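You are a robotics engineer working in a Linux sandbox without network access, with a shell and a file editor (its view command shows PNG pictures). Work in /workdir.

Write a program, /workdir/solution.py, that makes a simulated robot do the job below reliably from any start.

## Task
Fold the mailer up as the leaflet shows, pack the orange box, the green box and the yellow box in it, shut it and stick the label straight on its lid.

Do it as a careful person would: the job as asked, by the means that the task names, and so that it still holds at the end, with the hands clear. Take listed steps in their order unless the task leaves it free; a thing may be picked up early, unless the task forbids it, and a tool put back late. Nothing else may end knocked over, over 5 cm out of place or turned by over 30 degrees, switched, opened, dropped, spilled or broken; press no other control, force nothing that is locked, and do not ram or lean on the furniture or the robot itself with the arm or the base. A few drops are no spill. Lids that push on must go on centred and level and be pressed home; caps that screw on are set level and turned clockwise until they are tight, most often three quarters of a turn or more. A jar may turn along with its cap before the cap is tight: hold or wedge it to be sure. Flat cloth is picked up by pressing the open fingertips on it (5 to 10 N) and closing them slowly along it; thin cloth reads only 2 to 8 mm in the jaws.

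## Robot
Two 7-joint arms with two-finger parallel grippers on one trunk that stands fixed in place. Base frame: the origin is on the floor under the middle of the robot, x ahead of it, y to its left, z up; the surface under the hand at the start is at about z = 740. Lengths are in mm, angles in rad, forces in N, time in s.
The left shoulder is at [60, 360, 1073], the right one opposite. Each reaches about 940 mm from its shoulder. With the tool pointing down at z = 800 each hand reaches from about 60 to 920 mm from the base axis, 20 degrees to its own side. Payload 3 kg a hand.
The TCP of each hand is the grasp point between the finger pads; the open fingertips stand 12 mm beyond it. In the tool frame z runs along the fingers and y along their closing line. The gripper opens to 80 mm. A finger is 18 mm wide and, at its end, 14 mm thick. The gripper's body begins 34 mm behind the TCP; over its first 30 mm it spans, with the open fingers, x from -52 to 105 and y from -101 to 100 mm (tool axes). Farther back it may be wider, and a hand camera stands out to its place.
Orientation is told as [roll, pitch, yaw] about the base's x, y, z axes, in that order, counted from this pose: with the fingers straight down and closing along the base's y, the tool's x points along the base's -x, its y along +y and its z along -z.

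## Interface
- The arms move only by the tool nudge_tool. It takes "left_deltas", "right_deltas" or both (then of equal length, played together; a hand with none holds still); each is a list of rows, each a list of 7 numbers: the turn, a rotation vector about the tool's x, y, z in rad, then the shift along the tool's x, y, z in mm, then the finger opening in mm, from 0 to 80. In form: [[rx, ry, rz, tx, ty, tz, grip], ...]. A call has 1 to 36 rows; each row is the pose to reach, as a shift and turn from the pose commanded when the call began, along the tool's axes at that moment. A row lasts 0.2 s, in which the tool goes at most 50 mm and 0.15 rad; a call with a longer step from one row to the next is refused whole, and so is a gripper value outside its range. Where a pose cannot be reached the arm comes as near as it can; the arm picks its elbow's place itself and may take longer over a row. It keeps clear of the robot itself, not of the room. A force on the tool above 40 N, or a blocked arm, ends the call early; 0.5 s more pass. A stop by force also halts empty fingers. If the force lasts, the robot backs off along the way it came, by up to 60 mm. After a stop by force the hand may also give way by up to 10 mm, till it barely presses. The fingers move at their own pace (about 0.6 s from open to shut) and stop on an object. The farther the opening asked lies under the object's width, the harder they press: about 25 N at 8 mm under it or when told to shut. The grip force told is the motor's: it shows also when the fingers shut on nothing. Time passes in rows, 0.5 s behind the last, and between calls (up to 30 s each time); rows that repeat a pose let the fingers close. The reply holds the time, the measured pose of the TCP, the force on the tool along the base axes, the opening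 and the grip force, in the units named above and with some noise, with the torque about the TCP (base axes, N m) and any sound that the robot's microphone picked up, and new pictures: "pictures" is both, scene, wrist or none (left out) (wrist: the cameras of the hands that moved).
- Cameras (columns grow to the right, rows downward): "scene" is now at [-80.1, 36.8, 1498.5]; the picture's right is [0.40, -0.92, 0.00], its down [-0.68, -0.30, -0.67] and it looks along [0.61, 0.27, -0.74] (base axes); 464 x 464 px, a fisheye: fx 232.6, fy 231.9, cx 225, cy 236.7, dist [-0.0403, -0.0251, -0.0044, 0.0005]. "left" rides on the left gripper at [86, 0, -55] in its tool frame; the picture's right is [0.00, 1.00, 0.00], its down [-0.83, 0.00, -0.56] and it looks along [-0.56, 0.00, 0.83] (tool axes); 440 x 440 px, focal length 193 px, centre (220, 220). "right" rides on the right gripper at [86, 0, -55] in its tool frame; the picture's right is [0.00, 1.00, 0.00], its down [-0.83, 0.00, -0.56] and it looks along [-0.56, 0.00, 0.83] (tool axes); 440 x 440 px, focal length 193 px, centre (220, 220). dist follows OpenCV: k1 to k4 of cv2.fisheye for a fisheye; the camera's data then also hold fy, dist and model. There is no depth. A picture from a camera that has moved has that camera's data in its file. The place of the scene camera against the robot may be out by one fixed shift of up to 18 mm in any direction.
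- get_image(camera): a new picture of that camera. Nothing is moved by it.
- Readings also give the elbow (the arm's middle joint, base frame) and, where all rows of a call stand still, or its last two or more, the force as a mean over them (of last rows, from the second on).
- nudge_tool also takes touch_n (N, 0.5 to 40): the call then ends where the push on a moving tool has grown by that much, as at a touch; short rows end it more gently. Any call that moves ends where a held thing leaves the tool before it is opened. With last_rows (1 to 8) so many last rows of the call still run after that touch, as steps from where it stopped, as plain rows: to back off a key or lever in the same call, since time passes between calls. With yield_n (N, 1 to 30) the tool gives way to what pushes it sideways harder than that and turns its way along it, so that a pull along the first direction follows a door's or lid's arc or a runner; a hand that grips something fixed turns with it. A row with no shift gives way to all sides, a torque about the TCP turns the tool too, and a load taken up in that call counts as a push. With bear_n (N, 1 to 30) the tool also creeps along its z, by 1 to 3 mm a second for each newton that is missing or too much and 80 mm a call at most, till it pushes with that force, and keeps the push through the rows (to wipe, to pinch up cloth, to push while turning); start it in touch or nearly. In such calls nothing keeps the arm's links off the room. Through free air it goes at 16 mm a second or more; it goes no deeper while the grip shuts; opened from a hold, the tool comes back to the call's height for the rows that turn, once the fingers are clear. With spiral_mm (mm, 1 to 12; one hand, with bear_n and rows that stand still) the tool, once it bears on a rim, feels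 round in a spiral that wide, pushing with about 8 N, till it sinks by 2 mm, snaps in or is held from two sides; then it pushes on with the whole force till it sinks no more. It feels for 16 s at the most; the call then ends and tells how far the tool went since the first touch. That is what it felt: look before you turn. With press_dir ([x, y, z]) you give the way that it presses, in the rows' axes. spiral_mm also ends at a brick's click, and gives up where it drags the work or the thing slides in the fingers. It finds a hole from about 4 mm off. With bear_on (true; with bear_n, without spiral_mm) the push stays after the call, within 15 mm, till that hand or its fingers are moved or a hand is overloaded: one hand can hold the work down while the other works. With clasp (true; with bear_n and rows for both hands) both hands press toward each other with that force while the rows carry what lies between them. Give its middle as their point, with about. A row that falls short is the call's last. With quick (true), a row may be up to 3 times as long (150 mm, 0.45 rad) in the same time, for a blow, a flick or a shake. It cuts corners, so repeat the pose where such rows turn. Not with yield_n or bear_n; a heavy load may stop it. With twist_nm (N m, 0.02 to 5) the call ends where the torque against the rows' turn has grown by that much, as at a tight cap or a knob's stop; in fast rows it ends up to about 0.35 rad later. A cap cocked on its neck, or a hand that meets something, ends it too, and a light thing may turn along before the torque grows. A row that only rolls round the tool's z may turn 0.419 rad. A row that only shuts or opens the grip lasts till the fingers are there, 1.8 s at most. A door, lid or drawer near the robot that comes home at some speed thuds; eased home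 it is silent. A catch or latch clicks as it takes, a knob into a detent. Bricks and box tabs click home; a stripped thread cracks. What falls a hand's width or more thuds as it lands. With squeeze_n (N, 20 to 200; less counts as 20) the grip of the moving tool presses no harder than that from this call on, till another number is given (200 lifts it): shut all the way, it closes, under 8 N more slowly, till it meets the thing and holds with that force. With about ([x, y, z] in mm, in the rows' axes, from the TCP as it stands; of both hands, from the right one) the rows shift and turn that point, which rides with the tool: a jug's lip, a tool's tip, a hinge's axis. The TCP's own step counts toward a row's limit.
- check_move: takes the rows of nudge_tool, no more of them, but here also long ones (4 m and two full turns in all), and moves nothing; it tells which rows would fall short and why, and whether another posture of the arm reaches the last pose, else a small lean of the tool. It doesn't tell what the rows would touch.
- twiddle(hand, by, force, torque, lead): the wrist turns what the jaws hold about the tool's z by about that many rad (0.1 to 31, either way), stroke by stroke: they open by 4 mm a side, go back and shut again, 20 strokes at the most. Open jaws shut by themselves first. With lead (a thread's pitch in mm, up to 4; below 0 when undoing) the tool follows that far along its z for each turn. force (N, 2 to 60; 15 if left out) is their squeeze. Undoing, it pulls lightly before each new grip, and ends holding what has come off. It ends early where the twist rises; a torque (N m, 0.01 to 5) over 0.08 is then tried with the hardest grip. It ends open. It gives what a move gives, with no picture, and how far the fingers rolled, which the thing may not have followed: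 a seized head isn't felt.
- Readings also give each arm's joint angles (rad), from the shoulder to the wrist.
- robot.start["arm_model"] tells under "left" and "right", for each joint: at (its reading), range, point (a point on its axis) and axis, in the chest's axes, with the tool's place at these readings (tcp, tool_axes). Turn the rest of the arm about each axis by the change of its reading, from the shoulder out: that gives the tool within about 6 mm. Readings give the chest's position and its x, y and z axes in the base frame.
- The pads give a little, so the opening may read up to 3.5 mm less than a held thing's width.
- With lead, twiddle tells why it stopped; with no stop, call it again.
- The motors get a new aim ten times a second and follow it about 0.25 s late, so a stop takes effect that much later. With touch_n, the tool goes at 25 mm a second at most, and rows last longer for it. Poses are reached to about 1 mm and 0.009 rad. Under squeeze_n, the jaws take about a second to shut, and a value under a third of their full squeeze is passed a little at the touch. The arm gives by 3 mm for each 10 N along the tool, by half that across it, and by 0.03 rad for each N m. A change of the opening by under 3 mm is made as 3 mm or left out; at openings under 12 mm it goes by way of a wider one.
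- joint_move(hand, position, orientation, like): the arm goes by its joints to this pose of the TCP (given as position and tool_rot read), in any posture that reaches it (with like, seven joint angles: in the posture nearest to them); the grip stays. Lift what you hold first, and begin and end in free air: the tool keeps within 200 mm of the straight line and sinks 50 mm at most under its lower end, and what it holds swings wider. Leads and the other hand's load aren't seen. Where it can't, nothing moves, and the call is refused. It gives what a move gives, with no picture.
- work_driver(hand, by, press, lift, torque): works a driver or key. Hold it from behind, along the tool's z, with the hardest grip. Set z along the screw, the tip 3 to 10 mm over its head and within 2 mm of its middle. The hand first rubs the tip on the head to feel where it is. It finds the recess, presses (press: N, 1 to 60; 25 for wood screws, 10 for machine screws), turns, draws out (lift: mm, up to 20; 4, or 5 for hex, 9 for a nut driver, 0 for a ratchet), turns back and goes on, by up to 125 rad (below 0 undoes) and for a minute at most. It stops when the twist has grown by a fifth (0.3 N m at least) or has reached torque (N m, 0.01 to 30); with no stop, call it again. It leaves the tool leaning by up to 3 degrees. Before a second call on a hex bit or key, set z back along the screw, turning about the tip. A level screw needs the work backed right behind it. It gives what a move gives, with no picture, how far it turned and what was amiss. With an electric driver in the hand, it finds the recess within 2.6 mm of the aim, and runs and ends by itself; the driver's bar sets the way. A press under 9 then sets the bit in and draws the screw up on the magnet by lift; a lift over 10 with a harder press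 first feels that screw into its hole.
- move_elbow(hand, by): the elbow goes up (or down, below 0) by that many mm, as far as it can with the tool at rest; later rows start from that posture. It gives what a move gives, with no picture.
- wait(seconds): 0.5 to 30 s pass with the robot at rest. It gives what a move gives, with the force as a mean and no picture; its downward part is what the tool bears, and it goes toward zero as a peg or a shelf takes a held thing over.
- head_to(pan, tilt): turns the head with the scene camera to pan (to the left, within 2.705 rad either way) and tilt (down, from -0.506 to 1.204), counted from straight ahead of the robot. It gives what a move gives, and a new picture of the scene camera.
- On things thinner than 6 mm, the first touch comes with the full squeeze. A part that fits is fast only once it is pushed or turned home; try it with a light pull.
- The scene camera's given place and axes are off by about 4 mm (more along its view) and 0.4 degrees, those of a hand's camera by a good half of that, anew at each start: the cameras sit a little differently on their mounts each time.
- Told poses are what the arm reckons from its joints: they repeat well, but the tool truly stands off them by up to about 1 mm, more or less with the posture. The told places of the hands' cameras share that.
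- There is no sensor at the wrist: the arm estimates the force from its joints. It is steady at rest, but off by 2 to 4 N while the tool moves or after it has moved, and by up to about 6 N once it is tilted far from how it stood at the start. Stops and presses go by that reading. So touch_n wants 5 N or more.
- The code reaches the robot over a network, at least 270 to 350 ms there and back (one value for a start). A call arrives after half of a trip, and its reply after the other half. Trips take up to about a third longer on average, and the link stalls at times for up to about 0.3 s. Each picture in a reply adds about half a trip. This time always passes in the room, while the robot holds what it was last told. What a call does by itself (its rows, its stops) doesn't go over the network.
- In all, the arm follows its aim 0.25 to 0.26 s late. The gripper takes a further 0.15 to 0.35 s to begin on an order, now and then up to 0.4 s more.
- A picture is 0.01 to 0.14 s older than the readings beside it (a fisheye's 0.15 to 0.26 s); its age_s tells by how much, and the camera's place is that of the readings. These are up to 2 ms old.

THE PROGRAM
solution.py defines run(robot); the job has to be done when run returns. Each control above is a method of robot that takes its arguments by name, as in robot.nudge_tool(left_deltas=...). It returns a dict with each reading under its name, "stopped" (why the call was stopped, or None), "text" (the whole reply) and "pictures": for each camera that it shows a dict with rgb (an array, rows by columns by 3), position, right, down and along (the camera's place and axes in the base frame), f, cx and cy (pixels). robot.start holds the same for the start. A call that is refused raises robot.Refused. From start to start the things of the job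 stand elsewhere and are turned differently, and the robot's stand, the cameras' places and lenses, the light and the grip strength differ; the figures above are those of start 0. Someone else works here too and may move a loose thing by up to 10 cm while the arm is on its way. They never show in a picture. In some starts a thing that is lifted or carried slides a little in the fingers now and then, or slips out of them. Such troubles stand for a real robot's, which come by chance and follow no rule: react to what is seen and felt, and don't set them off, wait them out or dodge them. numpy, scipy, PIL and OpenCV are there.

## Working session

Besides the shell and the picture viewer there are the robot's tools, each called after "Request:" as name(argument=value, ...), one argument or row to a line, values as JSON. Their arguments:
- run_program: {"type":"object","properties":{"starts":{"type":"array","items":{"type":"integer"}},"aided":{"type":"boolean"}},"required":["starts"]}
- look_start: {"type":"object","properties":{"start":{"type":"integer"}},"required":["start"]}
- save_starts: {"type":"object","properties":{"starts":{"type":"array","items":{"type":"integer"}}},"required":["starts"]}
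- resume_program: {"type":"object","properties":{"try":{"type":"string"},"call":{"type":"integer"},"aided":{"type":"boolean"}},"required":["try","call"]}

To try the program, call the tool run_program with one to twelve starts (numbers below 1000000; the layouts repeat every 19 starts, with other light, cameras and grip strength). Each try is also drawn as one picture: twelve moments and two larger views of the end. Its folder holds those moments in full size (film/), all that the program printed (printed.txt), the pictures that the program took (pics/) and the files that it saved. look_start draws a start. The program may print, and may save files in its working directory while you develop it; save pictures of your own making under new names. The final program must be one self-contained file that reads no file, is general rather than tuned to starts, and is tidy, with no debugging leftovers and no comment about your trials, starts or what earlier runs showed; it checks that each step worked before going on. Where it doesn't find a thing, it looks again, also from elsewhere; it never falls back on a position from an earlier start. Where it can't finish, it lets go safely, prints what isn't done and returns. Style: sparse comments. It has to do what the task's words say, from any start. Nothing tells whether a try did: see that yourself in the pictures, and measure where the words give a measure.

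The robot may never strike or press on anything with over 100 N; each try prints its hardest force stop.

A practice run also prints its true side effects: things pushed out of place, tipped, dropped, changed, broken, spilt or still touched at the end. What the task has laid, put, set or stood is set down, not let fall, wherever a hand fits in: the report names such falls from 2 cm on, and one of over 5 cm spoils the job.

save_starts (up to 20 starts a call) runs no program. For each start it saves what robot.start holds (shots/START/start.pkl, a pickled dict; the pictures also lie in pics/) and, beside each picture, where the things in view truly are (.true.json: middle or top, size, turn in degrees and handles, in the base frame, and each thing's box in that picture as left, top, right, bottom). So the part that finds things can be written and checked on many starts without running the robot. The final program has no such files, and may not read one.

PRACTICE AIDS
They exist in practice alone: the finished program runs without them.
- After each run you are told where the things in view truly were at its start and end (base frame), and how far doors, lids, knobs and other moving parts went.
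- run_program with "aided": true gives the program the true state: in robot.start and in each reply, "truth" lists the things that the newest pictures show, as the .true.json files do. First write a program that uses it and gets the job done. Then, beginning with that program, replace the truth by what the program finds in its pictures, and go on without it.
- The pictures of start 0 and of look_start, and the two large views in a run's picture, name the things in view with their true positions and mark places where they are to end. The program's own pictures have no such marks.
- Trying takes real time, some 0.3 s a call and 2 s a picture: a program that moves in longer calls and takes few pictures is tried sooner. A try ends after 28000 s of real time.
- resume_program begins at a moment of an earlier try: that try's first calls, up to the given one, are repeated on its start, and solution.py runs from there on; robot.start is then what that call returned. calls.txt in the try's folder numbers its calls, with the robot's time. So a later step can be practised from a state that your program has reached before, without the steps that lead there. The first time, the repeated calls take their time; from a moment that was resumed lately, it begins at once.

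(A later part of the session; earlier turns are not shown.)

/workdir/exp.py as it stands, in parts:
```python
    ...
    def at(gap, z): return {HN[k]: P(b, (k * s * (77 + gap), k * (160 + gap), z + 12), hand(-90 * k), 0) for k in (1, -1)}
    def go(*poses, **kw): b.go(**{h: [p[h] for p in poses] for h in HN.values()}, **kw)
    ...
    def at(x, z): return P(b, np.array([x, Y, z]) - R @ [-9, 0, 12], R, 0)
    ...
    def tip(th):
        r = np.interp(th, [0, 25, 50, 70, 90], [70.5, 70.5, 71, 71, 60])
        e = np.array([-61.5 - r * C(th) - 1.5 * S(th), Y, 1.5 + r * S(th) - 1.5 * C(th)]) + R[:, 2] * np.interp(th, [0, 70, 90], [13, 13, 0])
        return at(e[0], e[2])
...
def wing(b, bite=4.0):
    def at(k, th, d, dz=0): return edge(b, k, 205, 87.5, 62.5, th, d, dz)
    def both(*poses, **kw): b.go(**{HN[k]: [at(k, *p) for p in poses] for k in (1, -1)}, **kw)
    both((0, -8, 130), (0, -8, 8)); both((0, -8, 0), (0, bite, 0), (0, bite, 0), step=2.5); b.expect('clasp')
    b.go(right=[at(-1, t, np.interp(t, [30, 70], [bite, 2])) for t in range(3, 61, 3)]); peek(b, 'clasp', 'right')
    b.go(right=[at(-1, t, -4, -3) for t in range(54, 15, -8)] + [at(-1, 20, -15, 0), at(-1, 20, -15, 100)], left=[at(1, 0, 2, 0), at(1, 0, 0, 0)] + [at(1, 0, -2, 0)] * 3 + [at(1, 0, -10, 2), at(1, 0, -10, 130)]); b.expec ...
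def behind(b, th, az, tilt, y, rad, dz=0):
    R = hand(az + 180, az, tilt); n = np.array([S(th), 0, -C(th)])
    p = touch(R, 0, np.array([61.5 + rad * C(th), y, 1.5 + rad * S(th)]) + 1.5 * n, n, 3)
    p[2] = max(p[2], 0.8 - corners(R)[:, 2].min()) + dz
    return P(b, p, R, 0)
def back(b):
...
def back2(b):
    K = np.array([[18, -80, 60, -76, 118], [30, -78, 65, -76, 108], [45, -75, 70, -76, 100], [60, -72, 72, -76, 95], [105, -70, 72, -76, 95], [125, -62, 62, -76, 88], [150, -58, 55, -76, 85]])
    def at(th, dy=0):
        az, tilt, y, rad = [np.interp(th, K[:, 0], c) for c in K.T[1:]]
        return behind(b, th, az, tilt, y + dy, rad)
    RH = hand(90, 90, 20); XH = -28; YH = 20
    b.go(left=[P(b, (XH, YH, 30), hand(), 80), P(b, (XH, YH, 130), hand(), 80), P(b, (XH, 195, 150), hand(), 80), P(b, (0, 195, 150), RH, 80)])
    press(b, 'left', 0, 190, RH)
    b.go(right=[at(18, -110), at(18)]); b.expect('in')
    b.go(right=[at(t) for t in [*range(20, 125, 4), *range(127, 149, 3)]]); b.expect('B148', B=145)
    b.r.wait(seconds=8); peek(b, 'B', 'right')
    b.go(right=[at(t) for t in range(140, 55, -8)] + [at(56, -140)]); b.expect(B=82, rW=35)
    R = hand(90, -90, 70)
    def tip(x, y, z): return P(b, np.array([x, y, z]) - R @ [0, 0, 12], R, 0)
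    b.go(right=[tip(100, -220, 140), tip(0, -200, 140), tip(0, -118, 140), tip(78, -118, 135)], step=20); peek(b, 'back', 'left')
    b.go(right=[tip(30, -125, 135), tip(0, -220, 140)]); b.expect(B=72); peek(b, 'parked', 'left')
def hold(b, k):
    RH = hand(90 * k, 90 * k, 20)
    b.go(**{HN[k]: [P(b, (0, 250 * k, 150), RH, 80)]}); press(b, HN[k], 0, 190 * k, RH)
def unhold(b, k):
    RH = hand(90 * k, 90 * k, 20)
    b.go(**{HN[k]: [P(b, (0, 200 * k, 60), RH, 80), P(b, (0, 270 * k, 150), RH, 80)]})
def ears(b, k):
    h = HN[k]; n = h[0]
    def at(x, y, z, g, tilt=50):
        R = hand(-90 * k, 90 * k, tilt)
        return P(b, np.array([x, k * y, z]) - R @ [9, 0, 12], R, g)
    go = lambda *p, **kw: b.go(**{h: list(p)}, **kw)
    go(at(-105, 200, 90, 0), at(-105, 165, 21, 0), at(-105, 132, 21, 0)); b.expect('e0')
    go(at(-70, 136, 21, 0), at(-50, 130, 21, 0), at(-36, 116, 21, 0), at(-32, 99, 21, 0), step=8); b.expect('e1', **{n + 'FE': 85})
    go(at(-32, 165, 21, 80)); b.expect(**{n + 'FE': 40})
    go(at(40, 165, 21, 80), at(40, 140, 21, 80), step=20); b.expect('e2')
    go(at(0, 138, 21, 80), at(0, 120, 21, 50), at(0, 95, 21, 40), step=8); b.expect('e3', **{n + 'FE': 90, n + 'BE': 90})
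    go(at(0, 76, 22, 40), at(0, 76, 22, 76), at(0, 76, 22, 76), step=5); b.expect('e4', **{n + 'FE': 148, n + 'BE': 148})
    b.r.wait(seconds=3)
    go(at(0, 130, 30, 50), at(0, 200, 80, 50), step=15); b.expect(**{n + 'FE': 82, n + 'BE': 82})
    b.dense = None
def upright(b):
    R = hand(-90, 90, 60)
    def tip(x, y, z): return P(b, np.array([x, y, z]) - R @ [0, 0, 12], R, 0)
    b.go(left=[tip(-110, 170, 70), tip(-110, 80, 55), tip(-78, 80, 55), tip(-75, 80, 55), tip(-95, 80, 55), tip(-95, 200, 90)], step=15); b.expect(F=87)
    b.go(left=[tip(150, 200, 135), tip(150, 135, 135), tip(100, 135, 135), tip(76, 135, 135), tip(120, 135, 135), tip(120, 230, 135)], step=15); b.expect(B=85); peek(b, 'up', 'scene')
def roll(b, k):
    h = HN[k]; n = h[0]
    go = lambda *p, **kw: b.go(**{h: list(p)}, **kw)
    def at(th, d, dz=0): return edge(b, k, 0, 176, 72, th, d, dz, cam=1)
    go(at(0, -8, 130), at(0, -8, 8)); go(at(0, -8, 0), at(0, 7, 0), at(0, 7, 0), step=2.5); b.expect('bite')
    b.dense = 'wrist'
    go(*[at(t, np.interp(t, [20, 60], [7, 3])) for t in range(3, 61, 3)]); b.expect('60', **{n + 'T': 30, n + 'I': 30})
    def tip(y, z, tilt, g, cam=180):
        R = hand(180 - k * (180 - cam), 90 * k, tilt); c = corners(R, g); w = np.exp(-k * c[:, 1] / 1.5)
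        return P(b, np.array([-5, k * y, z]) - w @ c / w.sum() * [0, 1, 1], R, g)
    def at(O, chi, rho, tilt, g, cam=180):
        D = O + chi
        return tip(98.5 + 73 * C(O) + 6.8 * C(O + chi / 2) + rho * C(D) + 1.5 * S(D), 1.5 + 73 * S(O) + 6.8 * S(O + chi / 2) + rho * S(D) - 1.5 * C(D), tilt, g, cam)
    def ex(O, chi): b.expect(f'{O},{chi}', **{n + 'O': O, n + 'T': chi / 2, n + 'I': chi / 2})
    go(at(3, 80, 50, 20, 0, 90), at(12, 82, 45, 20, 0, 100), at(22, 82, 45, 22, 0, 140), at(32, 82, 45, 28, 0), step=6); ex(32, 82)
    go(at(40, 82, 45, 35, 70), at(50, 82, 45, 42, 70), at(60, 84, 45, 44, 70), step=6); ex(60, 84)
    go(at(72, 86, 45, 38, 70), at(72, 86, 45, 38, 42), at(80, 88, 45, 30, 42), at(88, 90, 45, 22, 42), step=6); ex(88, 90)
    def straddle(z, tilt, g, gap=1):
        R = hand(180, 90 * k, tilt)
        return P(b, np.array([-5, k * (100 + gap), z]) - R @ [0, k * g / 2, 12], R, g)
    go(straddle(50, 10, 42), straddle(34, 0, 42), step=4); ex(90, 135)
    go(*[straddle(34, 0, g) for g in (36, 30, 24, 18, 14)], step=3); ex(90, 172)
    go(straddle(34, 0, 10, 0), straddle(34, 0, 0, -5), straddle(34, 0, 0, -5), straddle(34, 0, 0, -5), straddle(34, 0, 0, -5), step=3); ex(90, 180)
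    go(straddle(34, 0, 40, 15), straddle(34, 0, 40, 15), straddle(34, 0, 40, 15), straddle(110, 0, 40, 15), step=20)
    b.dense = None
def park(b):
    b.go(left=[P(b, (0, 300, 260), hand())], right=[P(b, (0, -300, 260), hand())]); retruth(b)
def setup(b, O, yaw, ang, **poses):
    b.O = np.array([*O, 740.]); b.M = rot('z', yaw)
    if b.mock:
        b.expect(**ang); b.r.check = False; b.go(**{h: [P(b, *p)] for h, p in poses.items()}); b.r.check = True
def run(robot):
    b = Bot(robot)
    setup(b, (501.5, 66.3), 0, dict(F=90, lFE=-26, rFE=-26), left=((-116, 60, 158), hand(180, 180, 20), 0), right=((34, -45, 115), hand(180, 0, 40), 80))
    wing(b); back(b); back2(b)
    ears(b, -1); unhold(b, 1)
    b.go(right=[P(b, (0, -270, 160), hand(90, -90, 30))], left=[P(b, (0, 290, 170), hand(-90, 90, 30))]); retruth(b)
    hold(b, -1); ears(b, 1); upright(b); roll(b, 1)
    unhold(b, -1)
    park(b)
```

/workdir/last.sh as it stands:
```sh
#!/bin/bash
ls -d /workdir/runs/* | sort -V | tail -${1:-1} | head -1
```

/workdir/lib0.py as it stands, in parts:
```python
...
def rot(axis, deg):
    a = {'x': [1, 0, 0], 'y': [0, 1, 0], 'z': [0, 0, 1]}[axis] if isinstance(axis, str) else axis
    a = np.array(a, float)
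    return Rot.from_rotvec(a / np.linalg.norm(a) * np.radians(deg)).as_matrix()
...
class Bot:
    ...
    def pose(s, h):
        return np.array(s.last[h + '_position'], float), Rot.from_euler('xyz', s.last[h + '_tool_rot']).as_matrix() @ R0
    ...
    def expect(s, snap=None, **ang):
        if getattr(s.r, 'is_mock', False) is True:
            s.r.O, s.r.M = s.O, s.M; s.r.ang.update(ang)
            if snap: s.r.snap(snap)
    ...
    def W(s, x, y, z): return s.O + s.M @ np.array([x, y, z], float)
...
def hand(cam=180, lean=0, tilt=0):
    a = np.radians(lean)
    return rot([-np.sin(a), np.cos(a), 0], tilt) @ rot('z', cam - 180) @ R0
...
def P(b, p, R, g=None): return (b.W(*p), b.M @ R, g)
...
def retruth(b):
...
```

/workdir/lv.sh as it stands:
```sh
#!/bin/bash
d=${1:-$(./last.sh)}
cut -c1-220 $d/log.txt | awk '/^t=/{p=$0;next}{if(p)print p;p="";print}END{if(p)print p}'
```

Request:
resume_program(
  try="031_start0",
  call=71,
  aided=true,
)

```text
start 0: the program ran to its end; ended at 264 s after 10 calls; force stops 0; side effects: sk box right inner is still touched; picture: runs/034_start0/film.png
truly, at the start (base frame, mm): mailer middle [523.0, 65.0, 741.0], turned -95.0 degrees; orange box middle [584.0, -273.0, 756.0], turned -84.0 degrees; mailer inside top [527.0, 64.0, 743.0], turned -95.0 degrees; green box middle [668.0, -269.0, 756.0], turned -91.0 degrees; yellow box middle [752.0, -264.0, 756.0], turned -85.0 degrees; label middle [661.0, 444.0, 815.0], turned -91.0 degrees; mailer left back ear middle [629.0, 179.0, 741.0], turned to 0.0 degrees (shut 90.0, open 0.0); mailer left outer wall middle [534.0, 199.0, 741.0], turned to 0.0 degrees (shut 90.0, open 0.0); mailer left wall top middle [537.0, 239.0, 741.0], turned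 to 0.0 degrees (shut 90.0, open 0.0); mailer left inner wall middle [540.0, 278.0, 741.0], turned to 0.0 degrees (shut 90.0, open 0.0); mailer left lid wing middle [726.0, 163.0, 741.0], turned to 0.0 degrees (shut 90.0, open 0.0); mailer right inner wall middle [506.0, -149.0, 741.0], turned to 0.0 degrees (shut 90.0, open 0.0); mailer back wall middle [621.0, 57.0, 741.0], turned to -0.0 degrees (shut 90.0, open 0.0); service kit board middle [669.0, -268.0, 744.0], turned -87.0 degrees; mailer left front ear middle [437.0, 195.0, 741.0], turned to -0.0 degrees (shut 90.0, open 0.0); mailer right wall top middle [509.0, -110.0, 741.0], turned to 0.0 degrees (shut 90.0, open 0.0)
truly, at the end (base frame, mm): mailer middle [510.0, 68.0, 742.0], turned -89.0 degrees; mailer inside top [514.0, 68.0, 743.0], turned -89.0 degrees; label middle [661.0, 444.0, 815.0], turned -91.0 degrees; mailer right wall top middle [512.0, -107.0, 741.0], turned to -0.9 degrees (shut 90.0, open 0.0); mailer right inner wall middle [513.0, -146.0, 741.0], turned to 1.0 degrees (shut 90.0, open 0.0); mailer left inner wall middle [509.0, 182.0, 823.0], turned to 56.6 degrees (shut 90.0, open 0.0); mailer right outer wall middle [512.0, -67.0, 742.0], turned to -0.0 degrees (shut 90.0, open 0.0); mailer left wall top middle [508.0, 213.0, 801.0], turned to 42.8 degrees (shut 90.0, open 0.0); mailer left front ear middle [473.0, 165.0, 778.0], turned to 84.4 degrees (shut 90.0, open 0.0); mailer left lid wing middle [586.0, 183.0, 874.0], turned to 1.4 degrees (shut 90.0, open 0.0); mailer right back ear middle [551.0, -35.0, 780.0], turned to 73.0 degrees (shut 90.0, open 0.0); mailer left back ear middle [548.0, 168.0, 780.0], turned to 81.0 degrees (shut 90.0, open 0.0); mailer left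 outer wall middle [509.0, 190.0, 770.0], turned to 50.2 degrees (shut 90.0, open 0.0); mailer right front ear middle [476.0, -27.0, 778.0], turned to 91.4 degrees (shut 90.0, open 0.0); mailer lid middle [588.0, 69.0, 873.0], turned to 0.1 degrees (shut 90.0, open 0.0); mailer front wall middle [447.0, 67.0, 778.0], turned to 87.0 degrees (shut 90.0, open 0.0)
truly, parts that move: mailer left back ear turns from 90 (shut) to 0 (open) degrees: 0 at the start, -18.5 to 138.7 on the way, 81 at the end; mailer left outer wall turns from 90 (shut) to 0 (open) degrees: 0 at the start, -3.5 to 89.4 on the way, 50.2 at the end; mailer left wall top turns from 90 (shut) to 0 (open) degrees: 0 at the start, -0.9 to 74.6 on the way, 42.8 at the end; mailer left inner wall turns from 90 (shut) to 0 (open) degrees: 0 at the start, 0 to 98.3 on the way, 56.6 at the end; mailer left lid wing turns from 90 (shut) to 0 (open) degrees: 0 at the start, 0 to 1.4 on the way, 1.4 at the end; mailer right inner wall turns from 90 (shut) to 0 (open) degrees: 0 at the start, 0 to 4.2 on the way, 1 at the end; mailer back wall turns from 90 (shut) to 0 (open) degrees: -0 at the start, -0 to 144.3 on the way, 82.8 at the end; mailer left front ear turns from 90 (shut) to 0 (open) degrees: -0 at the start, -26.3 to 145.1 on the way, 84.4 at the end
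```

```bash
cd /workdir && ./lv.sh
```

```text
t=246 l(-5,80,44) e(-0.1,0.2,1.3) F(3,1,4) w42 r(3,-187,17) e(0.0,0.1,0.0) F(-0,-4,24) w80  
     B=80.5 F=87.0 M=([510.0, 67.0, 741.0], -89.0, 0) lFE=89.4 lI=82.8 lO=88.5 lT=63.8 rBE=73.0 rFE=91.4
t=248 l(-5,80,44) e(0.0,0.1,4.0) F(0,2,12) w42 r(3,-187,17) e(0.0,0.1,0.0) F(0,-4,24) w80  
     B=80.6 F=87.0 M=([510.0, 67.0, 741.0], -89.0, 0) lFE=89.4 lI=81.7 lO=88.6 lT=65.0 rBE=73.0 rFE=91.4
t=250 l(-5,80,44) e(0.0,0.0,6.6) F(-1,1,20) w42 r(3,-187,17) e(0.0,0.1,0.0) F(1,-3,24) w80  
     B=80.8 F=87.0 M=([510.0, 67.0, 741.0], -89.0, 0) lFE=89.4 lI=79.5 lO=88.6 lT=67.2 rBE=73.0 rFE=91.4
t=251 l(-5,80,43) e(0.1,-0.3,9.3) F(-2,1,26) w42 r(3,-187,17) e(0.0,0.1,0.0) F(1,-3,23) w80  
     B=81.1 F=87.0 M=([510.0, 67.0, 741.0], -89.0, 0) lFE=89.4 lI=76.9 lO=88.8 lT=69.7 rBE=73.0 rFE=91.4
t=253 l(-5,83,43) e(0.4,-1.2,9.1) F(-4,-1,26) w37 r(3,-187,17) e(0.0,0.4,0.0) F(1,-2,23) w80  
     B=81.6 F=87.0 M=([510.0, 67.0, 744.0], -89.0, 2) lFE=89.4 lI=79.6 lO=88.6 lT=71.9 rBE=73.0 rFE=91.4 rI=2.7 rO=-6.2 rT=1.8
t=255 l(-4,87,43) e(0.7,-1.1,9.1) F(-1,-3,26) w29 r(3,-187,17) e(0.1,0.8,0.0) F(1,-2,23) w80  
     B=81.9 F=87.0 M=([510.0, 67.0, 746.0], -89.0, 3) lFE=89.4 lI=86.1 lO=88.8 lT=72.7 rBE=73.0 rFE=91.4 rI=4.1 rO=-9.4 rT=2.7
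t=257 l(-4,91,43) e(0.6,-1.0,8.9) F(-1,-4,25) w20 r(3,-187,17) e(0.1,0.8,0.0) F(2,-1,23) w80  
     B=82.2 F=87.0 M=([510.0, 67.0, 746.0], -89.0, 3) lFE=89.5 lI=94.1 lO=89.1 lT=73.7 rBE=73.0 rFE=91.4 rI=4.2 rO=-9.6 rT=2.8
t=259 l(-4,93,43) e(1.1,-2.3,8.9) F(-1,-5,25) w16 r(3,-187,17) e(0.1,0.9,0.0) F(1,-1,23) w80  
     B=82.6 F=87.0 M=([511.0, 67.0, 746.0], -89.0, 3) lFE=89.5 lI=97.6 lO=89.4 lT=74.6 rBE=73.0 rFE=91.4 rI=4.2 rO=-9.7 rT=2.8
t=261 l(-4,93,43) e(1.2,-2.2,8.9) F(0,-5,24) w16 r(3,-187,17) e(0.1,0.9,0.0) F(1,-1,23) w80  
     B=82.8 F=87.0 M=([511.0, 67.0, 746.0], -89.0, 3) lFE=89.5 lI=98.3 lO=89.4 lT=74.2 rBE=73.0 rFE=91.4 rI=3.9 rO=-9.3 rT=2.8
t=263 l(-6,95,121) e(-1.3,0.2,-1.2) F(0,0,-2) w40 r(3,-186,17) e(0.1,1.2,0.0) F(1,-2,25) w80  
     M=([510.0, 68.0, 742.0], -89.0, 0) lFE=84.4 lI=56.6 lO=50.2 lT=42.8 rBE=73.0 rFE=91.4
```

```bash
cd /workdir && grep -n "PAN" -A22 kin.py | sed -n 1,60p
```

```text
111:PAN={'base':(None,None,None,sym([(-61.5,98.5),(61.5,98.5)])),
112- 'F':('base',(-61.5,0),(0,1),sym([(-134.5,95),(-61.5,95)])),
113- 'B':('base',(61.5,0),(0,-1),sym([(61.5,95),(134.5,95)])),
114- 'lid':('B',(134.5,0),(0,-1),sym([(134.5,87.5),(254,87.5)])),
115- 'tuck':('lid',(254,0),(0,-1),sym([(254,81.5),(302,81.5),(315,76),(320,64)]))}
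116-for n,s in (('l',1),('r',-1)):
117-    f=(lambda P:P) if s>0 else mir
118:    PAN[n+'FE']=('F',(0,95*s),(s,0),f(mx(EAR))); PAN[n+'BE']=('B',(0,95*s),(s,0),f(EAR))
119:    PAN[n+'O']=('base',(0,98.5*s),(s,0),f([(-62.3,98.5),(62.3,98.5),(62.3,171.4),(-62.3,171.4)]))
120:    PAN[n+'T']=(n+'O',(0,171.4*s),(s,0),f([(-58.5,171.4),(58.5,171.4),(58.5,178.2),(-58.5,178.2)]))
121:    PAN[n+'I']=(n+'T',(0,178.2*s),(s,0),f([(-58.3,178.2),(58.3,178.2),(55,248),(-55,248)]))
122:    PAN[n+'W']=('lid',(0,87.5*s),(s,0),f(WING))
123-def frames(ang):
124-    T={}
125:    for n,(par,pv,ax,poly) in PAN.items():
126-        if par is None: T[n]=(np.zeros(3),np.eye(3)); continue
127-        t,R=T[par]; Q=rot([*ax,0],ang.get(n,0)); c=np.array([*pv,1.5])
128-        T[n]=(t+R@(c-Q@c),R@Q)
129-    return T
130-def mailer_parts(ang,O=np.zeros(3),M=np.eye(3)):
131-    T=frames(ang)
132:    return [Cvx(n,[[x,y,z] for x,y in PAN[n][3] for z in (0,3)],(170,130,80)).moved(O+M@T[n][0],M@T[n][1]) for n in PAN]
133-def near(A,B,lim=10,skip=()):
134-    out=[]
135-    for a in A:
136-        la,ha=a.V.min(0),a.V.max(0)
137-        for b in B:
138-            if (a.name,b.name) in skip: continue
139-            if np.linalg.norm(np.maximum(0,np.maximum(la-b.V.max(0),b.V.min(0)-ha)))>lim: continue
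140-            d=gjk(a.V,b.V)
141-            if d<lim: out.append((round(d,1),a.name,b.name))
142-    return sorted(out)
143-def render(parts,centre,az,el,scale=1.0,size=(500,500),text=''):
144-    d=-np.array([np.cos(np.radians(el))*np.cos(np.radians(az)),np.cos(np.radians(el))*np.sin(np.radians(az)),np.sin(np.radians(el))])
145-    r=np.array([-np.sin(np.radians(az)),np.cos(np.radians(az)),0]); dn=np.cross(d,r)
146-    W,H=size; im=np.full((H,W,3),255,np.uint8); Z=np.full((H,W),1e9); I=np.full((H,W),-1)
147-    for k,c in enumerate(parts):
148-        U=(c.V-centre)@np.array([r,dn,d]).T*scale+[W/2,H/2,0]
149-        for f in c.faces():
150-            T=U[f]; n=np.cross(T[1]-T[0],T[2]-T[0])
151-            if abs(n[2])<1e-6: continue
152-            x0,y0=np.maximum(np.floor(T[:,:2].min(0)),0).astype(int); x1,y1=np.minimum(np.ceil(T[:,:2].max(0))+1,[W,H]).astype(int)
153-            if x1<=x0 or y1<=y0: continue
154-            m=np.zeros((y1-y0,x1-x0),np.uint8); cv2.fillConvexPoly(m,np.round((T[:,:2]-[x0,y0])*16).astype(np.int32),1,shift=4)
```

```bash
cd /workdir && sed -n 100,110p kin.py; python3 - <<'E'
from PIL import Image
a=Image.open('runs/031_start0/pics/095_left.png').crop((0,90,300,390)).resize((750,750),Image.LANCZOS)
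b=Image.open('runs/031_start0/pics/102_left.png').crop((0,100,330,400)).resize((825,750),Image.LANCZOS)
im=Image.new('RGB',(1575,750)); im.paste(a,(0,0)); im.paste(b,(750,0)); im.save('v/m.png')
E
```

```text
        P.append(Cvx('fore2',cyl(J[5]-230*fa,J[5]-229*fa,60)+cyl(J[5]+sg*50*A[5],J[5]+sg*130*A[5],48)))
        P.append(Cvx('elbow',cyl(J[3]-100*A[3],J[3]+100*A[3],62)))
        P.append(Cvx('upper',cyl(J[1],J[2],65)))
    for c in P:
        if c.col==(200,200,200): c.col=(230,190,170) if h=='left' else (170,200,235)
    return P
def sym(P): return P+[(x,-y) for x,y in P[::-1]]
def mir(P): return [(x,-y) for x,y in P]
def mx(P): return [(-x,y) for x,y in P]
EAR=[(63.5,95),(132,95),(130,126),(117,151),(66,151),(63.5,148)]
WING=[(138,87.5),(143,105),(155,123),(170,137),(187,150),(224,150),(246,87.5)]
```

View /workdir/v/m.png

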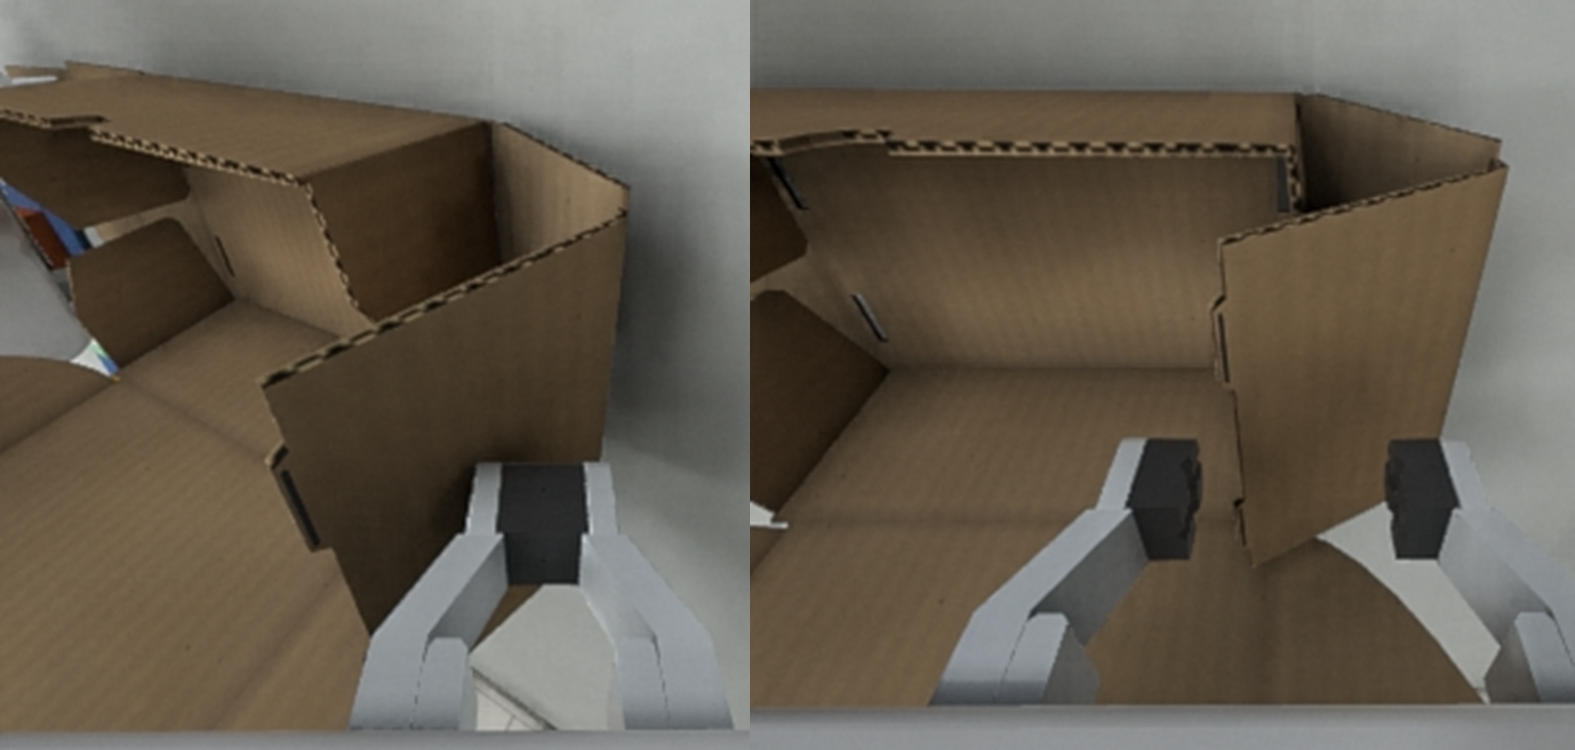

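```bash
cd /workdir
python3 - <<'E'
s=open('exp.py').read()
s=s.replace("[125, -62, 62, -76, 88], [150, -58, 55, -76, 85]])","[125, -62, 62, -72, 86], [145, -58, 52, -64, 81], [160, -58, 45, -60, 80]])")
s=s.replace("*range(127, 149, 3)]]); b.expect('B148', B=145)","*range(127, 143, 3), *range(144, 161, 2)]]); b.expect('B148', B=155, lid=-15, lBE=-50, rBE=-50)")
s=s.replace("[at(t) for t in range(140, 55, -8)] + [at(56, -140)]); b.expect(B=82, rW=35)","[at(t) for t in range(152, 55, -8)] + [at(56, -140)]); b.expect(B=88, rW=32, lid=0, lBE=-26, rBE=-26)")
s=s.replace("go(at(40, 165, 21, 80), at(40, 140, 21, 80), step=20)","go(at(62, 165, 21, 80), at(62, 135, 21, 80), step=20)")
s=s.replace("go(at(0, 138, 21, 80), at(0, 120, 21, 50)","go(at(40, 135, 21, 80), at(0, 138, 21, 80), at(0, 120, 21, 50)")
a=s.index("    go(straddle(50, 10, 42)"); c=s.index("    b.dense = None\ndef park")
s=s[:a]+'''    go(straddle(50, 10, 42), straddle(34, 0, 42), step=4); ex(90, 135)
    go(straddle(26, 0, 42), step=1.5)
    go(*[straddle(34, 0, g) for g in (42, 36, 30, 24, 20)], step=3); ex(90, 160)
    go(straddle(26, 0, 20, 3), step=1.5)
    go(*[straddle(26, 0, 0, -5)] * 4, step=3); ex(90, 180)
    go(straddle(34, 0, 40, 15), straddle(34, 0, 40, 15), straddle(34, 0, 40, 15), straddle(110, 0, 40, 15), step=20)
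'''+s[c:]
s=s.replace("""    setup(b, (501.5, 66.3), 0, dict(F=90, lFE=-26, rFE=-26), left=((-116, 60, 158), hand(180, 180, 20), 0), right=((34, -45, 115), hand(180, 0, 40), 80))
    wing(b); back(b); back2(b)""","""    setup(b, (501.5, 66.3), 0, dict(F=90, lFE=-26, rFE=-26), left=((-116, 60, 158), hand(180, 180, 20), 0), right=((34, -45, 115), hand(180, 0, 40), 80))
    wing(b); back(b); back2(b)""")
s=s.replace("hold(b, -1); ears(b, 1); upright(b); roll(b, 1)","hold(b, -1); ears(b, 1); upright(b); retruth(b); roll(b, 1)")
s=s.replace("tip(76, 135, 135), tip(120","tip(66, 135, 135), tip(120")
open('exp.py','w').write(s)
E
cat lib0.py exp.py > solution.py
```

```text
(no output)
```

Request:
resume_program(
  try="028_start0",
  call=14,
  aided=true,
)

```text
start 0: the program crashed; ended at 258 s after 59 calls; force stops 1, the hardest at 44 N; side effects: sk box right inner is still touched; picture: runs/035_start0/film.png
truly, at the start (base frame, mm): mailer middle [523.0, 65.0, 741.0], turned -95.0 degrees; orange box middle [584.0, -273.0, 756.0], turned -84.0 degrees; mailer inside top [527.0, 64.0, 743.0], turned -95.0 degrees; green box middle [668.0, -269.0, 756.0], turned -91.0 degrees; yellow box middle [752.0, -264.0, 756.0], turned -85.0 degrees; label middle [661.0, 444.0, 815.0], turned -91.0 degrees; mailer left back ear middle [629.0, 179.0, 741.0], turned to 0.0 degrees (shut 90.0, open 0.0); mailer left outer wall middle [534.0, 199.0, 741.0], turned to 0.0 degrees (shut 90.0, open 0.0); mailer left wall top middle [537.0, 239.0, 741.0], turned to 0.0 degrees (shut 90.0, open 0.0); mailer left inner wall middle [540.0, 278.0, 741.0], turned to 0.0 degrees (shut 90.0, open 0.0); mailer left lid wing middle [726.0, 163.0, 741.0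], turned to 0.0 degrees (shut 90.0, open 0.0); mailer right inner wall middle [506.0, -149.0, 741.0], turned to 0.0 degrees (shut 90.0, open 0.0); mailer back wall middle [621.0, 57.0, 741.0], turned to -0.0 degrees (shut 90.0, open 0.0); service kit board middle [669.0, -268.0, 744.0], turned -87.0 degrees; mailer left front ear middle [437.0, 195.0, 741.0], turned to -0.0 degrees (shut 90.0, open 0.0); mailer right wall top middle [509.0, -110.0, 741.0], turned to 0.0 degrees (shut 90.0, open 0.0)
truly, at the end (base frame, mm): mailer middle [524.0, 71.0, 742.0], turned -74.0 degrees; orange box middle [584.0, -273.0, 756.0], turned -84.0 degrees; mailer inside top [527.0, 72.0, 743.0], turned -74.0 degrees; mailer right wall top middle [573.0, -97.0, 742.0], turned to -0.4 degrees (shut 90.0, open 0.0); mailer right inner wall middle [584.0, -135.0, 741.0], turned to 0.4 degrees (shut 90.0, open 0.0); mailer left back ear middle [535.0, 166.0, 779.0], turned to 102.7 degrees (shut 90.0, open 0.0); mailer right outer wall middle [562.0, -59.0, 742.0], turned to 0.0 degrees (shut 90.0, open 0.0); mailer left front ear middle [451.0, 169.0, 776.0], turned to 43.3 degrees (shut 90.0, open 0.0); mailer left outer wall middle [485.0, 200.0, 742.0], turned to 0.0 degrees (shut 90.0, open 0.0); mailer right back ear middle [625.0, -27.0, 776.0], turned to -10.4 degrees (shut 90.0, open 0.0); mailer left lid wing middle [557.0, 199.0, 875.0], turned to 12.5 degrees (shut 90.0, open 0.0); mailer back wall middle [586.0, 89.0, 778.0], turned to 84.4 degrees (shut 90.0, open 0.0); mailer front wall middle [465.0, 53.0, 778.0], turned to 90.9 degrees (shut 90.0, open 0.0); mailer left wall top middle [474.0, 238.0, 742.0], turned to 3.1 degrees (shut 90.0, open 0.0); mailer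 left inner wall middle [469.0, 256.0, 775.0], turned to 62.4 degrees (shut 90.0, open 0.0); mailer right front ear middle [469.0, -53.0, 777.0], turned to -73.3 degrees (shut 90.0, open 0.0)
truly, parts that move: mailer left back ear turns from 90 (shut) to 0 (open) degrees: 0 at the start, -30.5 to 172 on the way, 102.7 at the end; mailer left outer wall turns from 90 (shut) to 0 (open) degrees: 0 at the start, -1.5 to 9.2 on the way, 0 at the end; mailer left wall top turns from 90 (shut) to 0 (open) degrees: 0 at the start, -1.1 to 15.8 on the way, 3.1 at the end; mailer left inner wall turns from 90 (shut) to 0 (open) degrees: 0 at the start, -0.1 to 104.5 on the way, 62.4 at the end; mailer left lid wing turns from 90 (shut) to 0 (open) degrees: 0 at the start, 0 to 12.5 on the way, 12.5 at the end; mailer right inner wall turns from 90 (shut) to 0 (open) degrees: 0 at the start, 0 to 5.4 on the way, 0.4 at the end; mailer back wall turns from 90 (shut) to 0 (open) degrees: -0 at the start, -0 to 148.8 on the way, 84.4 at the end; mailer left front ear turns from 90 (shut) to 0 (open) degrees: -0 at the start, -26.2 to 84.9 on the way, 43.3 at the end
Traceback (most recent call last):
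  File "solution.py", line 266, in run
    hold(b, -1); ears(b, 1); upright(b); retruth(b); roll(b, 1)
                                                     ~~~~^^^^^^
  File "solution.py", line 247, in roll
    go(straddle(50, 10, 42), straddle(34, 0, 42), step=4); ex(90, 135)
    ~~^^^^^^^^^^^^^^^^^^^^^^^^^^^^^^^^^^^^^^^^^^^^^^^^^^^
  File "solution.py", line 229, in <lambda>
    go = lambda *p, **kw: b.go(**{h: list(p)}, **kw)
                          ~~~~^^^^^^^^^^^^^^^^^^^^^^
  File "solution.py", line 71, in go
    if s.last['stopped'] and 'passed its limit' in s.last['stopped']: raise RuntimeError(s.last['stopped'])
                                                                      ^^^^^^^^^^^^^^^^^^^^^^^^^^^^^^^^^^^^^
RuntimeError: stopped in row 9 (left hand): the force on the tool passed its limit at 44 N (the readings are from after the stop); the commanded pose is now the measured one
```

```bash
cd /workdir && ./lv.sh
```

```text
t=60 l(204,160,13) e(-0.9,4.7,1.0) F(0,9,0) w0 r(207,-134,64) e(1.6,-3.0,2.9) F(1,-5,6) w0  
    clasp M=([502.0, 65.0, 742.0], -90.0, 0) rW=57.9
t=77 l(-28,20,14) e(-0.5,-0.5,8.5) F(-5,4,23) w80 r(195,-120,23) e(-0.3,-1.6,-0.1) F(4,-0,-1) w0  
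     F=90.4 M=([502.0, 65.0, 741.0], -90.0, 0) lFE=-26.2 rFE=-26.2 rW=52.1
t=84 l(-28,19,15) e(0.0,-0.7,8.6) F(-4,4,23) w80 r(20,-118,112) e(0.8,-0.2,0.9) F(5,1,1) w0  
    B100 B=100.3 F=90.4 M=([502.0, 65.0, 741.0], -90.0, 0) lFE=-26.2 rFE=-26.2 rW=68.6
t=112 l(0,185,17) e(0.0,-0.3,9.3) F(-4,0,27) w80 r(1,-62,55) e(5.1,-4.3,8.2) F(4,-6,19) w0  
    B B=148.8 F=80.2 M=([484.0, 68.0, 741.0], -90.0, 0) lBE=-30.5 rBE=-30.5 rW=26.8
t=132 l(0,186,17) e(0.3,-0.1,9.3) F(-3,1,28) w80 r(78,-129,139) e(0.1,0.4,-0.0) F(4,2,-1) w0  
    back B=55.4 M=([484.0, 68.0, 744.0], -90.0, 0) lBE=-10.6 lFE=-26.1 lO=-1.5 rBE=-12.2 rW=29.4
t=135 l(0,186,16) e(0.5,-0.0,9.1) F(-3,2,28) w80 r(0,-231,144) e(0.0,0.7,-0.2) F(4,2,-2) w0  
    parked M=([484.0, 68.0, 742.0], -90.0, 0) lBE=-10.6 lFE=-26.1 rBE=-11.4 rFE=-26.1 rW=29.4
t=168 l(-1,290,169) e(-0.7,0.3,-0.6) F(2,-1,-0) w80 r(1,-270,160) e(0.6,0.4,0.0) F(2,1,-1) w50  
frame [529.  80. 740.] 12.9
     M=([529.0, 80.0, 741.0], -77.0, 0) lBE=-10.6 lFE=-26.1 rFE=-74.8
t=226 l(119,240,141) e(-1.2,-0.2,0.0) F(3,-2,0) w0 r(5,-188,18) e(4.8,-2.5,10.1) F(2,-3,20) w79  
    up B=85.5 F=90.8 M=([527.0, 72.0, 742.0], -75.0, 0) lW=12.5 rBE=-10.3 rFE=-74.8 rW=29.5
frame [527.1  72.  740. ] 15.1
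     B=85.5 F=90.8 M=([527.0, 72.0, 742.0], -75.0, 0) lW=12.5 rBE=-10.4 rFE=-74.8 rW=29.5
t=243 l(-0,225,69) e(-0.4,0.4,0.8) F(0,2,1) w0 r(1,-183,17) e(4.2,-4.6,10.0) F(1,-6,21) w79  
     M=([527.0, 70.0, 741.0], -75.0, 0) lBE=102.8 lFE=43.1 lI=39.5 lO=2.7 lT=15.8 lW=12.5 rBE=-10.4 rFE=-74.8 rW=29.5
t=248 l(-6,164,92) e(-1.0,0.4,-0.3) F(1,0,-1) w0 r(1,-182,17) e(4.4,-4.0,10.1) F(1,-4,22) w79  
     M=([528.0, 70.0, 751.0], -75.0, 5) lBE=102.8 lFE=43.4 lI=92.8 lO=9.2 lT=13.9 lW=12.5 rBE=-10.4 rFE=-73.5 rO=3.3 rW=29.5
t=251 l(-6,142,73) e(-0.6,0.6,-0.1) F(0,1,-2) w71 r(1,-182,17) e(4.4,-3.7,10.1) F(2,-4,21) w79  
     M=([528.0, 71.0, 742.0], -75.0, 0) lBE=102.8 lFE=43.3 lI=104.5 lO=3.5 lT=11.8 lW=12.5 rBE=-10.4 rFE=-73.3
t=255 l(-5,89,81) e(0.3,0.6,0.8) F(4,0,1) w42 r(1,-182,17) e(4.4,-3.4,10.1) F(2,-3,21) w80  
     B=85.1 F=86.6 M=([527.0, 71.0, 742.0], -75.0, 0) lBE=102.7 lFE=77.7 lI=63.0 lT=3.1 lW=12.5 rBE=-10.4 rFE=-73.3
t=258 l(-2,82,67) e(0.0,0.0,0.0) F(2,0,-0) w42 r(2,-181,18) e(5.1,-3.0,10.3) F(1,-1,2) w80 stopped in row 9 (left hand): the force on the tool passed its limit a ['stops so far: 1, the hardest at 44 N']
     B=84.4 F=91.0 M=([524.0, 70.0, 741.0], -73.0, 0) lBE=102.7 lFE=43.4 lI=62.4 lT=3.1 lW=12.5 rBE=-10.4 rFE=-73.3
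```

```bash
cd /workdir && python3 - <<'E'
s=open('exp.py').read()
s=s.replace("[125, -62, 62, -72, 86], [145, -58, 52, -64, 81], [160, -58, 45, -60, 80]])","[125, -62, 62, -76, 88], [150, -58, 55, -76, 85]])")
s=s.replace("*range(127, 143, 3), *range(144, 161, 2)]]); b.expect('B148', B=155, lid=-15, lBE=-50, rBE=-50)","*range(127, 149, 3)]]); b.expect('B148', B=145)")
s=s.replace("[at(t) for t in range(152, 55, -8)] + [at(56, -140)]); b.expect(B=88, rW=32, lid=0, lBE=-26, rBE=-26)","[at(t) for t in range(140, 55, -8)] + [at(56, -140)]); b.expect(B=82, rW=32, lBE=-7, rBE=-7)")
s=s.replace("go(at(62, 165, 21, 80), at(62, 135, 21, 80), step=20)","go(at(46, 165, 21, 80), at(46, 138, 21, 80), step=20)").replace("go(at(40, 135, 21, 80), at(0, 138","go(at(0, 138")
open('exp.py','w').write(s)
E
cat > t1.py <<'E'

def run(robot):
    b = Bot(robot); b.grip['left'] = 42
    b.O = np.array([509, 67.5, 740.]); b.M = rot('z', 1.1); k = 1
    def straddle(z, tilt, g, gap=1):
        R = hand(180, 90 * k, tilt)
        return P(b, np.array([-8, k * (100.8 + gap), z]) - R @ [0, k * g / 2, 12], R, g)
    b.go(left=[straddle(35, 0, g, 1) for g in (36, 30, 24)], step=3, pictures='wrist')
    unhold(b, -1)
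    def at(th, dy=0): return behind(b, th, -72, 72, -76 + dy, 95)
    b.go(right=[at(66, -140), at(66)])
    b.go(right=[at(t) for t in range(68, 85, 2)], pictures='both')
    for t in (87, 90, 93): b.go(right=[at(t)], step=2, pictures='both')
    for z in (30, 27, 24):
        b.go(left=[straddle(z, 0, 24, 1)], step=1, pictures='wrist')
    b.go(left=[straddle(27, 0, 18, 3)] * 2, step=1.5, pictures='wrist')
    b.go(left=[straddle(27, 0, 0, -5)] * 3, step=4, pictures='wrist')
    b.go(left=[straddle(34, 0, 40, 15)] * 3 + [straddle(110, 0, 40, 15)], step=20, pictures='wrist')
E
(cat lib0.py; sed '/^def run/,$d' exp.py; cat t1.py) > solution.py
```

```text
(no output)
```

Request:
resume_program(
  try="031_start0",
  call=71,
  aided=true,
)

```text
start 0: the program ran to its end; ended at 278 s after 13 calls; force stops 0; side effects: sk box left roll is still touched; sk box right dust is still touched; picture: runs/036_start0/film.png
truly, at the start (base frame, mm): mailer middle [523.0, 65.0, 741.0], turned -95.0 degrees; orange box middle [584.0, -273.0, 756.0], turned -84.0 degrees; mailer inside top [527.0, 64.0, 743.0], turned -95.0 degrees; green box middle [668.0, -269.0, 756.0], turned -91.0 degrees; yellow box middle [752.0, -264.0, 756.0], turned -85.0 degrees; label middle [661.0, 444.0, 815.0], turned -91.0 degrees; mailer left back ear middle [629.0, 179.0, 741.0], turned to 0.0 degrees (shut 90.0, open 0.0); mailer left outer wall middle [534.0, 199.0, 741.0], turned to 0.0 degrees (shut 90.0, open 0.0); mailer left wall top middle [537.0, 239.0, 741.0], turned to 0.0 degrees (shut 90.0, open 0.0); mailer left inner wall middle [540.0, 278.0, 741.0], turned to 0.0 degrees (shut 90.0, open 0.0); mailer left lid wing middle [726.0, 163.0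, 741.0], turned to 0.0 degrees (shut 90.0, open 0.0); mailer right inner wall middle [506.0, -149.0, 741.0], turned to 0.0 degrees (shut 90.0, open 0.0); mailer back wall middle [621.0, 57.0, 741.0], turned to -0.0 degrees (shut 90.0, open 0.0); service kit board middle [669.0, -268.0, 744.0], turned -87.0 degrees; mailer left front ear middle [437.0, 195.0, 741.0], turned to -0.0 degrees (shut 90.0, open 0.0); mailer right wall top middle [509.0, -110.0, 741.0], turned to 0.0 degrees (shut 90.0, open 0.0)
truly, at the end (base frame, mm): mailer middle [487.0, 76.0, 766.0], turned -91.0 degrees; orange box middle [584.0, -273.0, 756.0], turned -84.0 degrees; green box middle [668.0, -269.0, 756.0], turned -91.0 degrees; label middle [661.0, 444.0, 815.0], turned -91.0 degrees; mailer left wall top middle [503.0, 180.0, 849.0], turned to 49.3 degrees (shut 90.0, open 0.0); mailer left inner wall middle [501.0, 143.0, 842.0], turned to 62.8 degrees (shut 90.0, open 0.0); mailer left outer wall middle [496.0, 178.0, 811.0], turned to 78.1 degrees (shut 90.0, open 0.0); mailer left front ear middle [460.0, 168.0, 817.0], turned to 88.2 degrees (shut 90.0, open 0.0); mailer right lid wing middle [553.0, -43.0, 878.0], turned to 41.8 degrees (shut 90.0, open 0.0); mailer right back ear middle [526.0, -30.0, 785.0], turned to 72.7 degrees (shut 90.0, open 0.0); mailer left lid wing middle [575.0, 177.0, 895.0], turned to 1.3 degrees (shut 90.0, open 0.0); mailer lid middle [573.0, 64.0, 884.0], turned to 0.5 degrees (shut 90.0, open 0.0); mailer back wall middle [554.0, 73.0, 790.0], turned to 89.5 degrees (shut 90.0, open 0.0); mailer front wall middle [431.0, 73.0, 814.0], turned to 87.0 degrees (shut 90.0, open 0.0); mailer right outer wall middle [485.0, -59.0, 755.0],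 turned to 2.3 degrees (shut 90.0, open 0.0); mailer tuck flap middle [591.0, 55.0, 975.0], turned to -1.0 degrees (shut 90.0, open 0.0)
truly, parts that move: mailer left back ear turns from 90 (shut) to 0 (open) degrees: 0 at the start, 0 to 89.4 on the way, 89.4 at the end; mailer left outer wall turns from 90 (shut) to 0 (open) degrees: 0 at the start, 0 to 89.4 on the way, 78.1 at the end; mailer left wall top turns from 90 (shut) to 0 (open) degrees: 0 at the start, 0 to 87.3 on the way, 49.3 at the end; mailer left inner wall turns from 90 (shut) to 0 (open) degrees: 0 at the start, 0 to 105.5 on the way, 62.8 at the end; mailer left lid wing turns from 90 (shut) to 0 (open) degrees: 0 at the start, 0 to 1.4 on the way, 1.3 at the end; mailer right inner wall turns from 90 (shut) to 0 (open) degrees: 0 at the start, 0 to 1 on the way, 0.4 at the end; mailer back wall turns from 90 (shut) to 0 (open) degrees: -0 at the start, -0 to 89.5 on the way, 89.5 at the end; mailer left front ear turns from 90 (shut) to 0 (open) degrees: -0 at the start, -0 to 89.5 on the way, 88.2 at the end
```

```bash
cd /workdir && ./lv.sh
```

```text
t=246 l(-8,88,47) e(-0.3,-1.4,-0.4) F(3,-3,-1) w23 r(0,-187,17) e(0.0,0.1,0.0) F(-0,-4,24) w80  
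     B=80.7 F=87.0 M=([510.0, 67.0, 742.0], -89.0, 0) lBE=89.4 lFE=89.5 lI=101.6 lO=89.2 lT=60.5 rBE=73.0 rFE=91.4 rW=32.1
t=258 l(-8,91,46) e(0.0,1.0,-0.7) F(2,2,-2) w23 r(88,-82,85) e(-2.9,2.2,-10.3) F(5,2,-0) w0  
     B=81.3 F=87.0 M=([506.0, 68.0, 742.0], -91.0, 0) lFE=89.5 lI=103.9 lO=89.3 lT=59.0 rBE=73.0 rW=36.1
t=260 l(-8,91,46) e(0.0,0.9,-0.7) F(2,2,-2) w23 r(83,-82,86) e(-2.5,1.6,-10.1) F(6,1,-1) w0  
     B=81.5 F=87.0 M=([503.0, 68.0, 743.0], -93.0, 1) lFE=89.5 lI=104.7 lO=89.4 lT=59.0 rBE=73.0 rW=36.7
t=262 l(-8,91,46) e(0.1,0.8,-0.7) F(2,1,-1) w23 r(78,-82,88) e(-2.5,1.7,-10.2) F(6,2,-1) w0  
     B=84.1 F=87.0 M=([503.0, 67.0, 743.0], -93.0, 1) lFE=89.5 lI=105.0 lO=89.3 lT=59.0 rBE=73.0 rW=37.6
t=264 l(-8,90,46) e(0.1,0.7,-0.7) F(2,1,-1) w23 r(73,-81,89) e(-2.2,2.0,-9.7) F(5,2,-1) w0  
     B=86.4 F=87.0 M=([502.0, 67.0, 744.0], -94.0, 1) lFE=89.5 lI=105.5 lO=89.4 lT=59.0 rBE=73.0 rW=38.0
t=266 l(-7,90,44) e(0.7,0.4,2.2) F(1,1,6) w23 r(72,-81,89) e(-3.0,2.0,-9.9) F(5,2,-1) w0  
     B=87.0 F=87.0 M=([502.0, 67.0, 743.0], -94.0, 1) lFE=89.5 lI=101.9 lO=89.1 lT=63.3 rBE=73.0 rW=38.5
t=268 l(-7,90,44) e(0.7,0.4,4.5) F(1,1,12) w24 r(72,-81,89) e(-3.0,2.1,-9.7) F(5,2,-0) w0  
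     B=87.0 F=87.0 M=([502.0, 67.0, 743.0], -94.0, 1) lFE=89.5 lI=95.5 lO=89.0 lT=69.8 rBE=73.0 rW=38.3
t=270 l(-7,90,42) e(0.9,0.6,5.6) F(1,3,17) w24 r(72,-81,89) e(-3.1,2.2,-9.8) F(5,2,-1) w0  
     B=87.2 F=87.0 M=([502.0, 67.0, 745.0], -94.0, 2) lFE=89.5 lI=79.4 lO=89.1 lT=86.0 rBE=73.0 rW=35.5
t=272 l(-7,94,42) e(1.2,-0.9,2.9) F(2,-3,9) w23 r(72,-81,89) e(-3.0,2.1,-9.9) F(5,2,-1) w0  
     B=87.3 F=87.0 M=([502.0, 69.0, 746.0], -94.0, 3) lFE=89.5 lI=78.9 lO=89.1 lT=87.3 rBE=73.0 rW=35.5
t=274 l(-7,94,42) e(1.1,-1.5,2.9) F(2,-2,9) w22 r(72,-81,89) e(-2.9,2.1,-10.1) F(5,2,-1) w0  
     B=87.3 F=87.0 M=([502.0, 70.0, 746.0], -94.0, 2) lFE=89.5 lI=79.8 lO=89.1 lT=86.6 rBE=73.0 rW=35.5
t=277 l(-8,95,122) e(-0.4,-0.4,-0.4) F(1,2,-2) w40 r(73,-81,89) e(-2.8,2.0,-10.0) F(5,1,-0) w0  
     B=89.5 F=87.0 M=([487.0, 76.0, 766.0], -91.0, 12) lFE=88.2 lI=62.8 lO=78.1 lT=49.3 rBE=72.7 rO=2.3 rW=41.8
```

```bash
cd /workdir && tail -14 runs/036_start0/calls.txt | tr '\n' ';'; cat > t1.py <<'E'

def run(robot):
    b = Bot(robot); b.grip['left'] = 24
    b.O = np.array([509, 67.5, 740.]); b.M = rot('z', 1.1); k = 1
    R = b.pose('left')[1]
    def at(y, z, g): return (b.W(-8, y, z + 12), R, g)
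    b.go(left=[at(95, 35, 0)] * 4, step=2, pictures='wrist')
    b.go(left=[at(95, 21, 0)], step=1.5, pictures='wrist')
    b.go(left=[at(95, 21, 14)] * 5, pictures='wrist')
    b.go(left=[at(95, 21, 30)] * 3, pictures='wrist')
    b.go(left=[at(95, 40, 60)] * 3 + [at(95, 110, 60)], step=20, pictures='wrist')
E
(cat lib0.py; sed '/^def run/,$d' exp.py; cat t1.py) > solution.py
```

```text
71 244.0 s nudge_tool;72 246.5 s nudge_tool;73 248.7 s nudge_tool;74 255.6 s nudge_tool;75 258.4 s nudge_tool;76 260.3 s nudge_tool;77 262.1 s nudge_tool;78 264.0 s nudge_tool;79 266.2 s nudge_tool;80 267.9 s nudge_tool;81 269.7 s nudge_tool;82 271.8 s nudge_tool;83 273.5 s nudge_tool;84 277.3 s nudge_tool;
```

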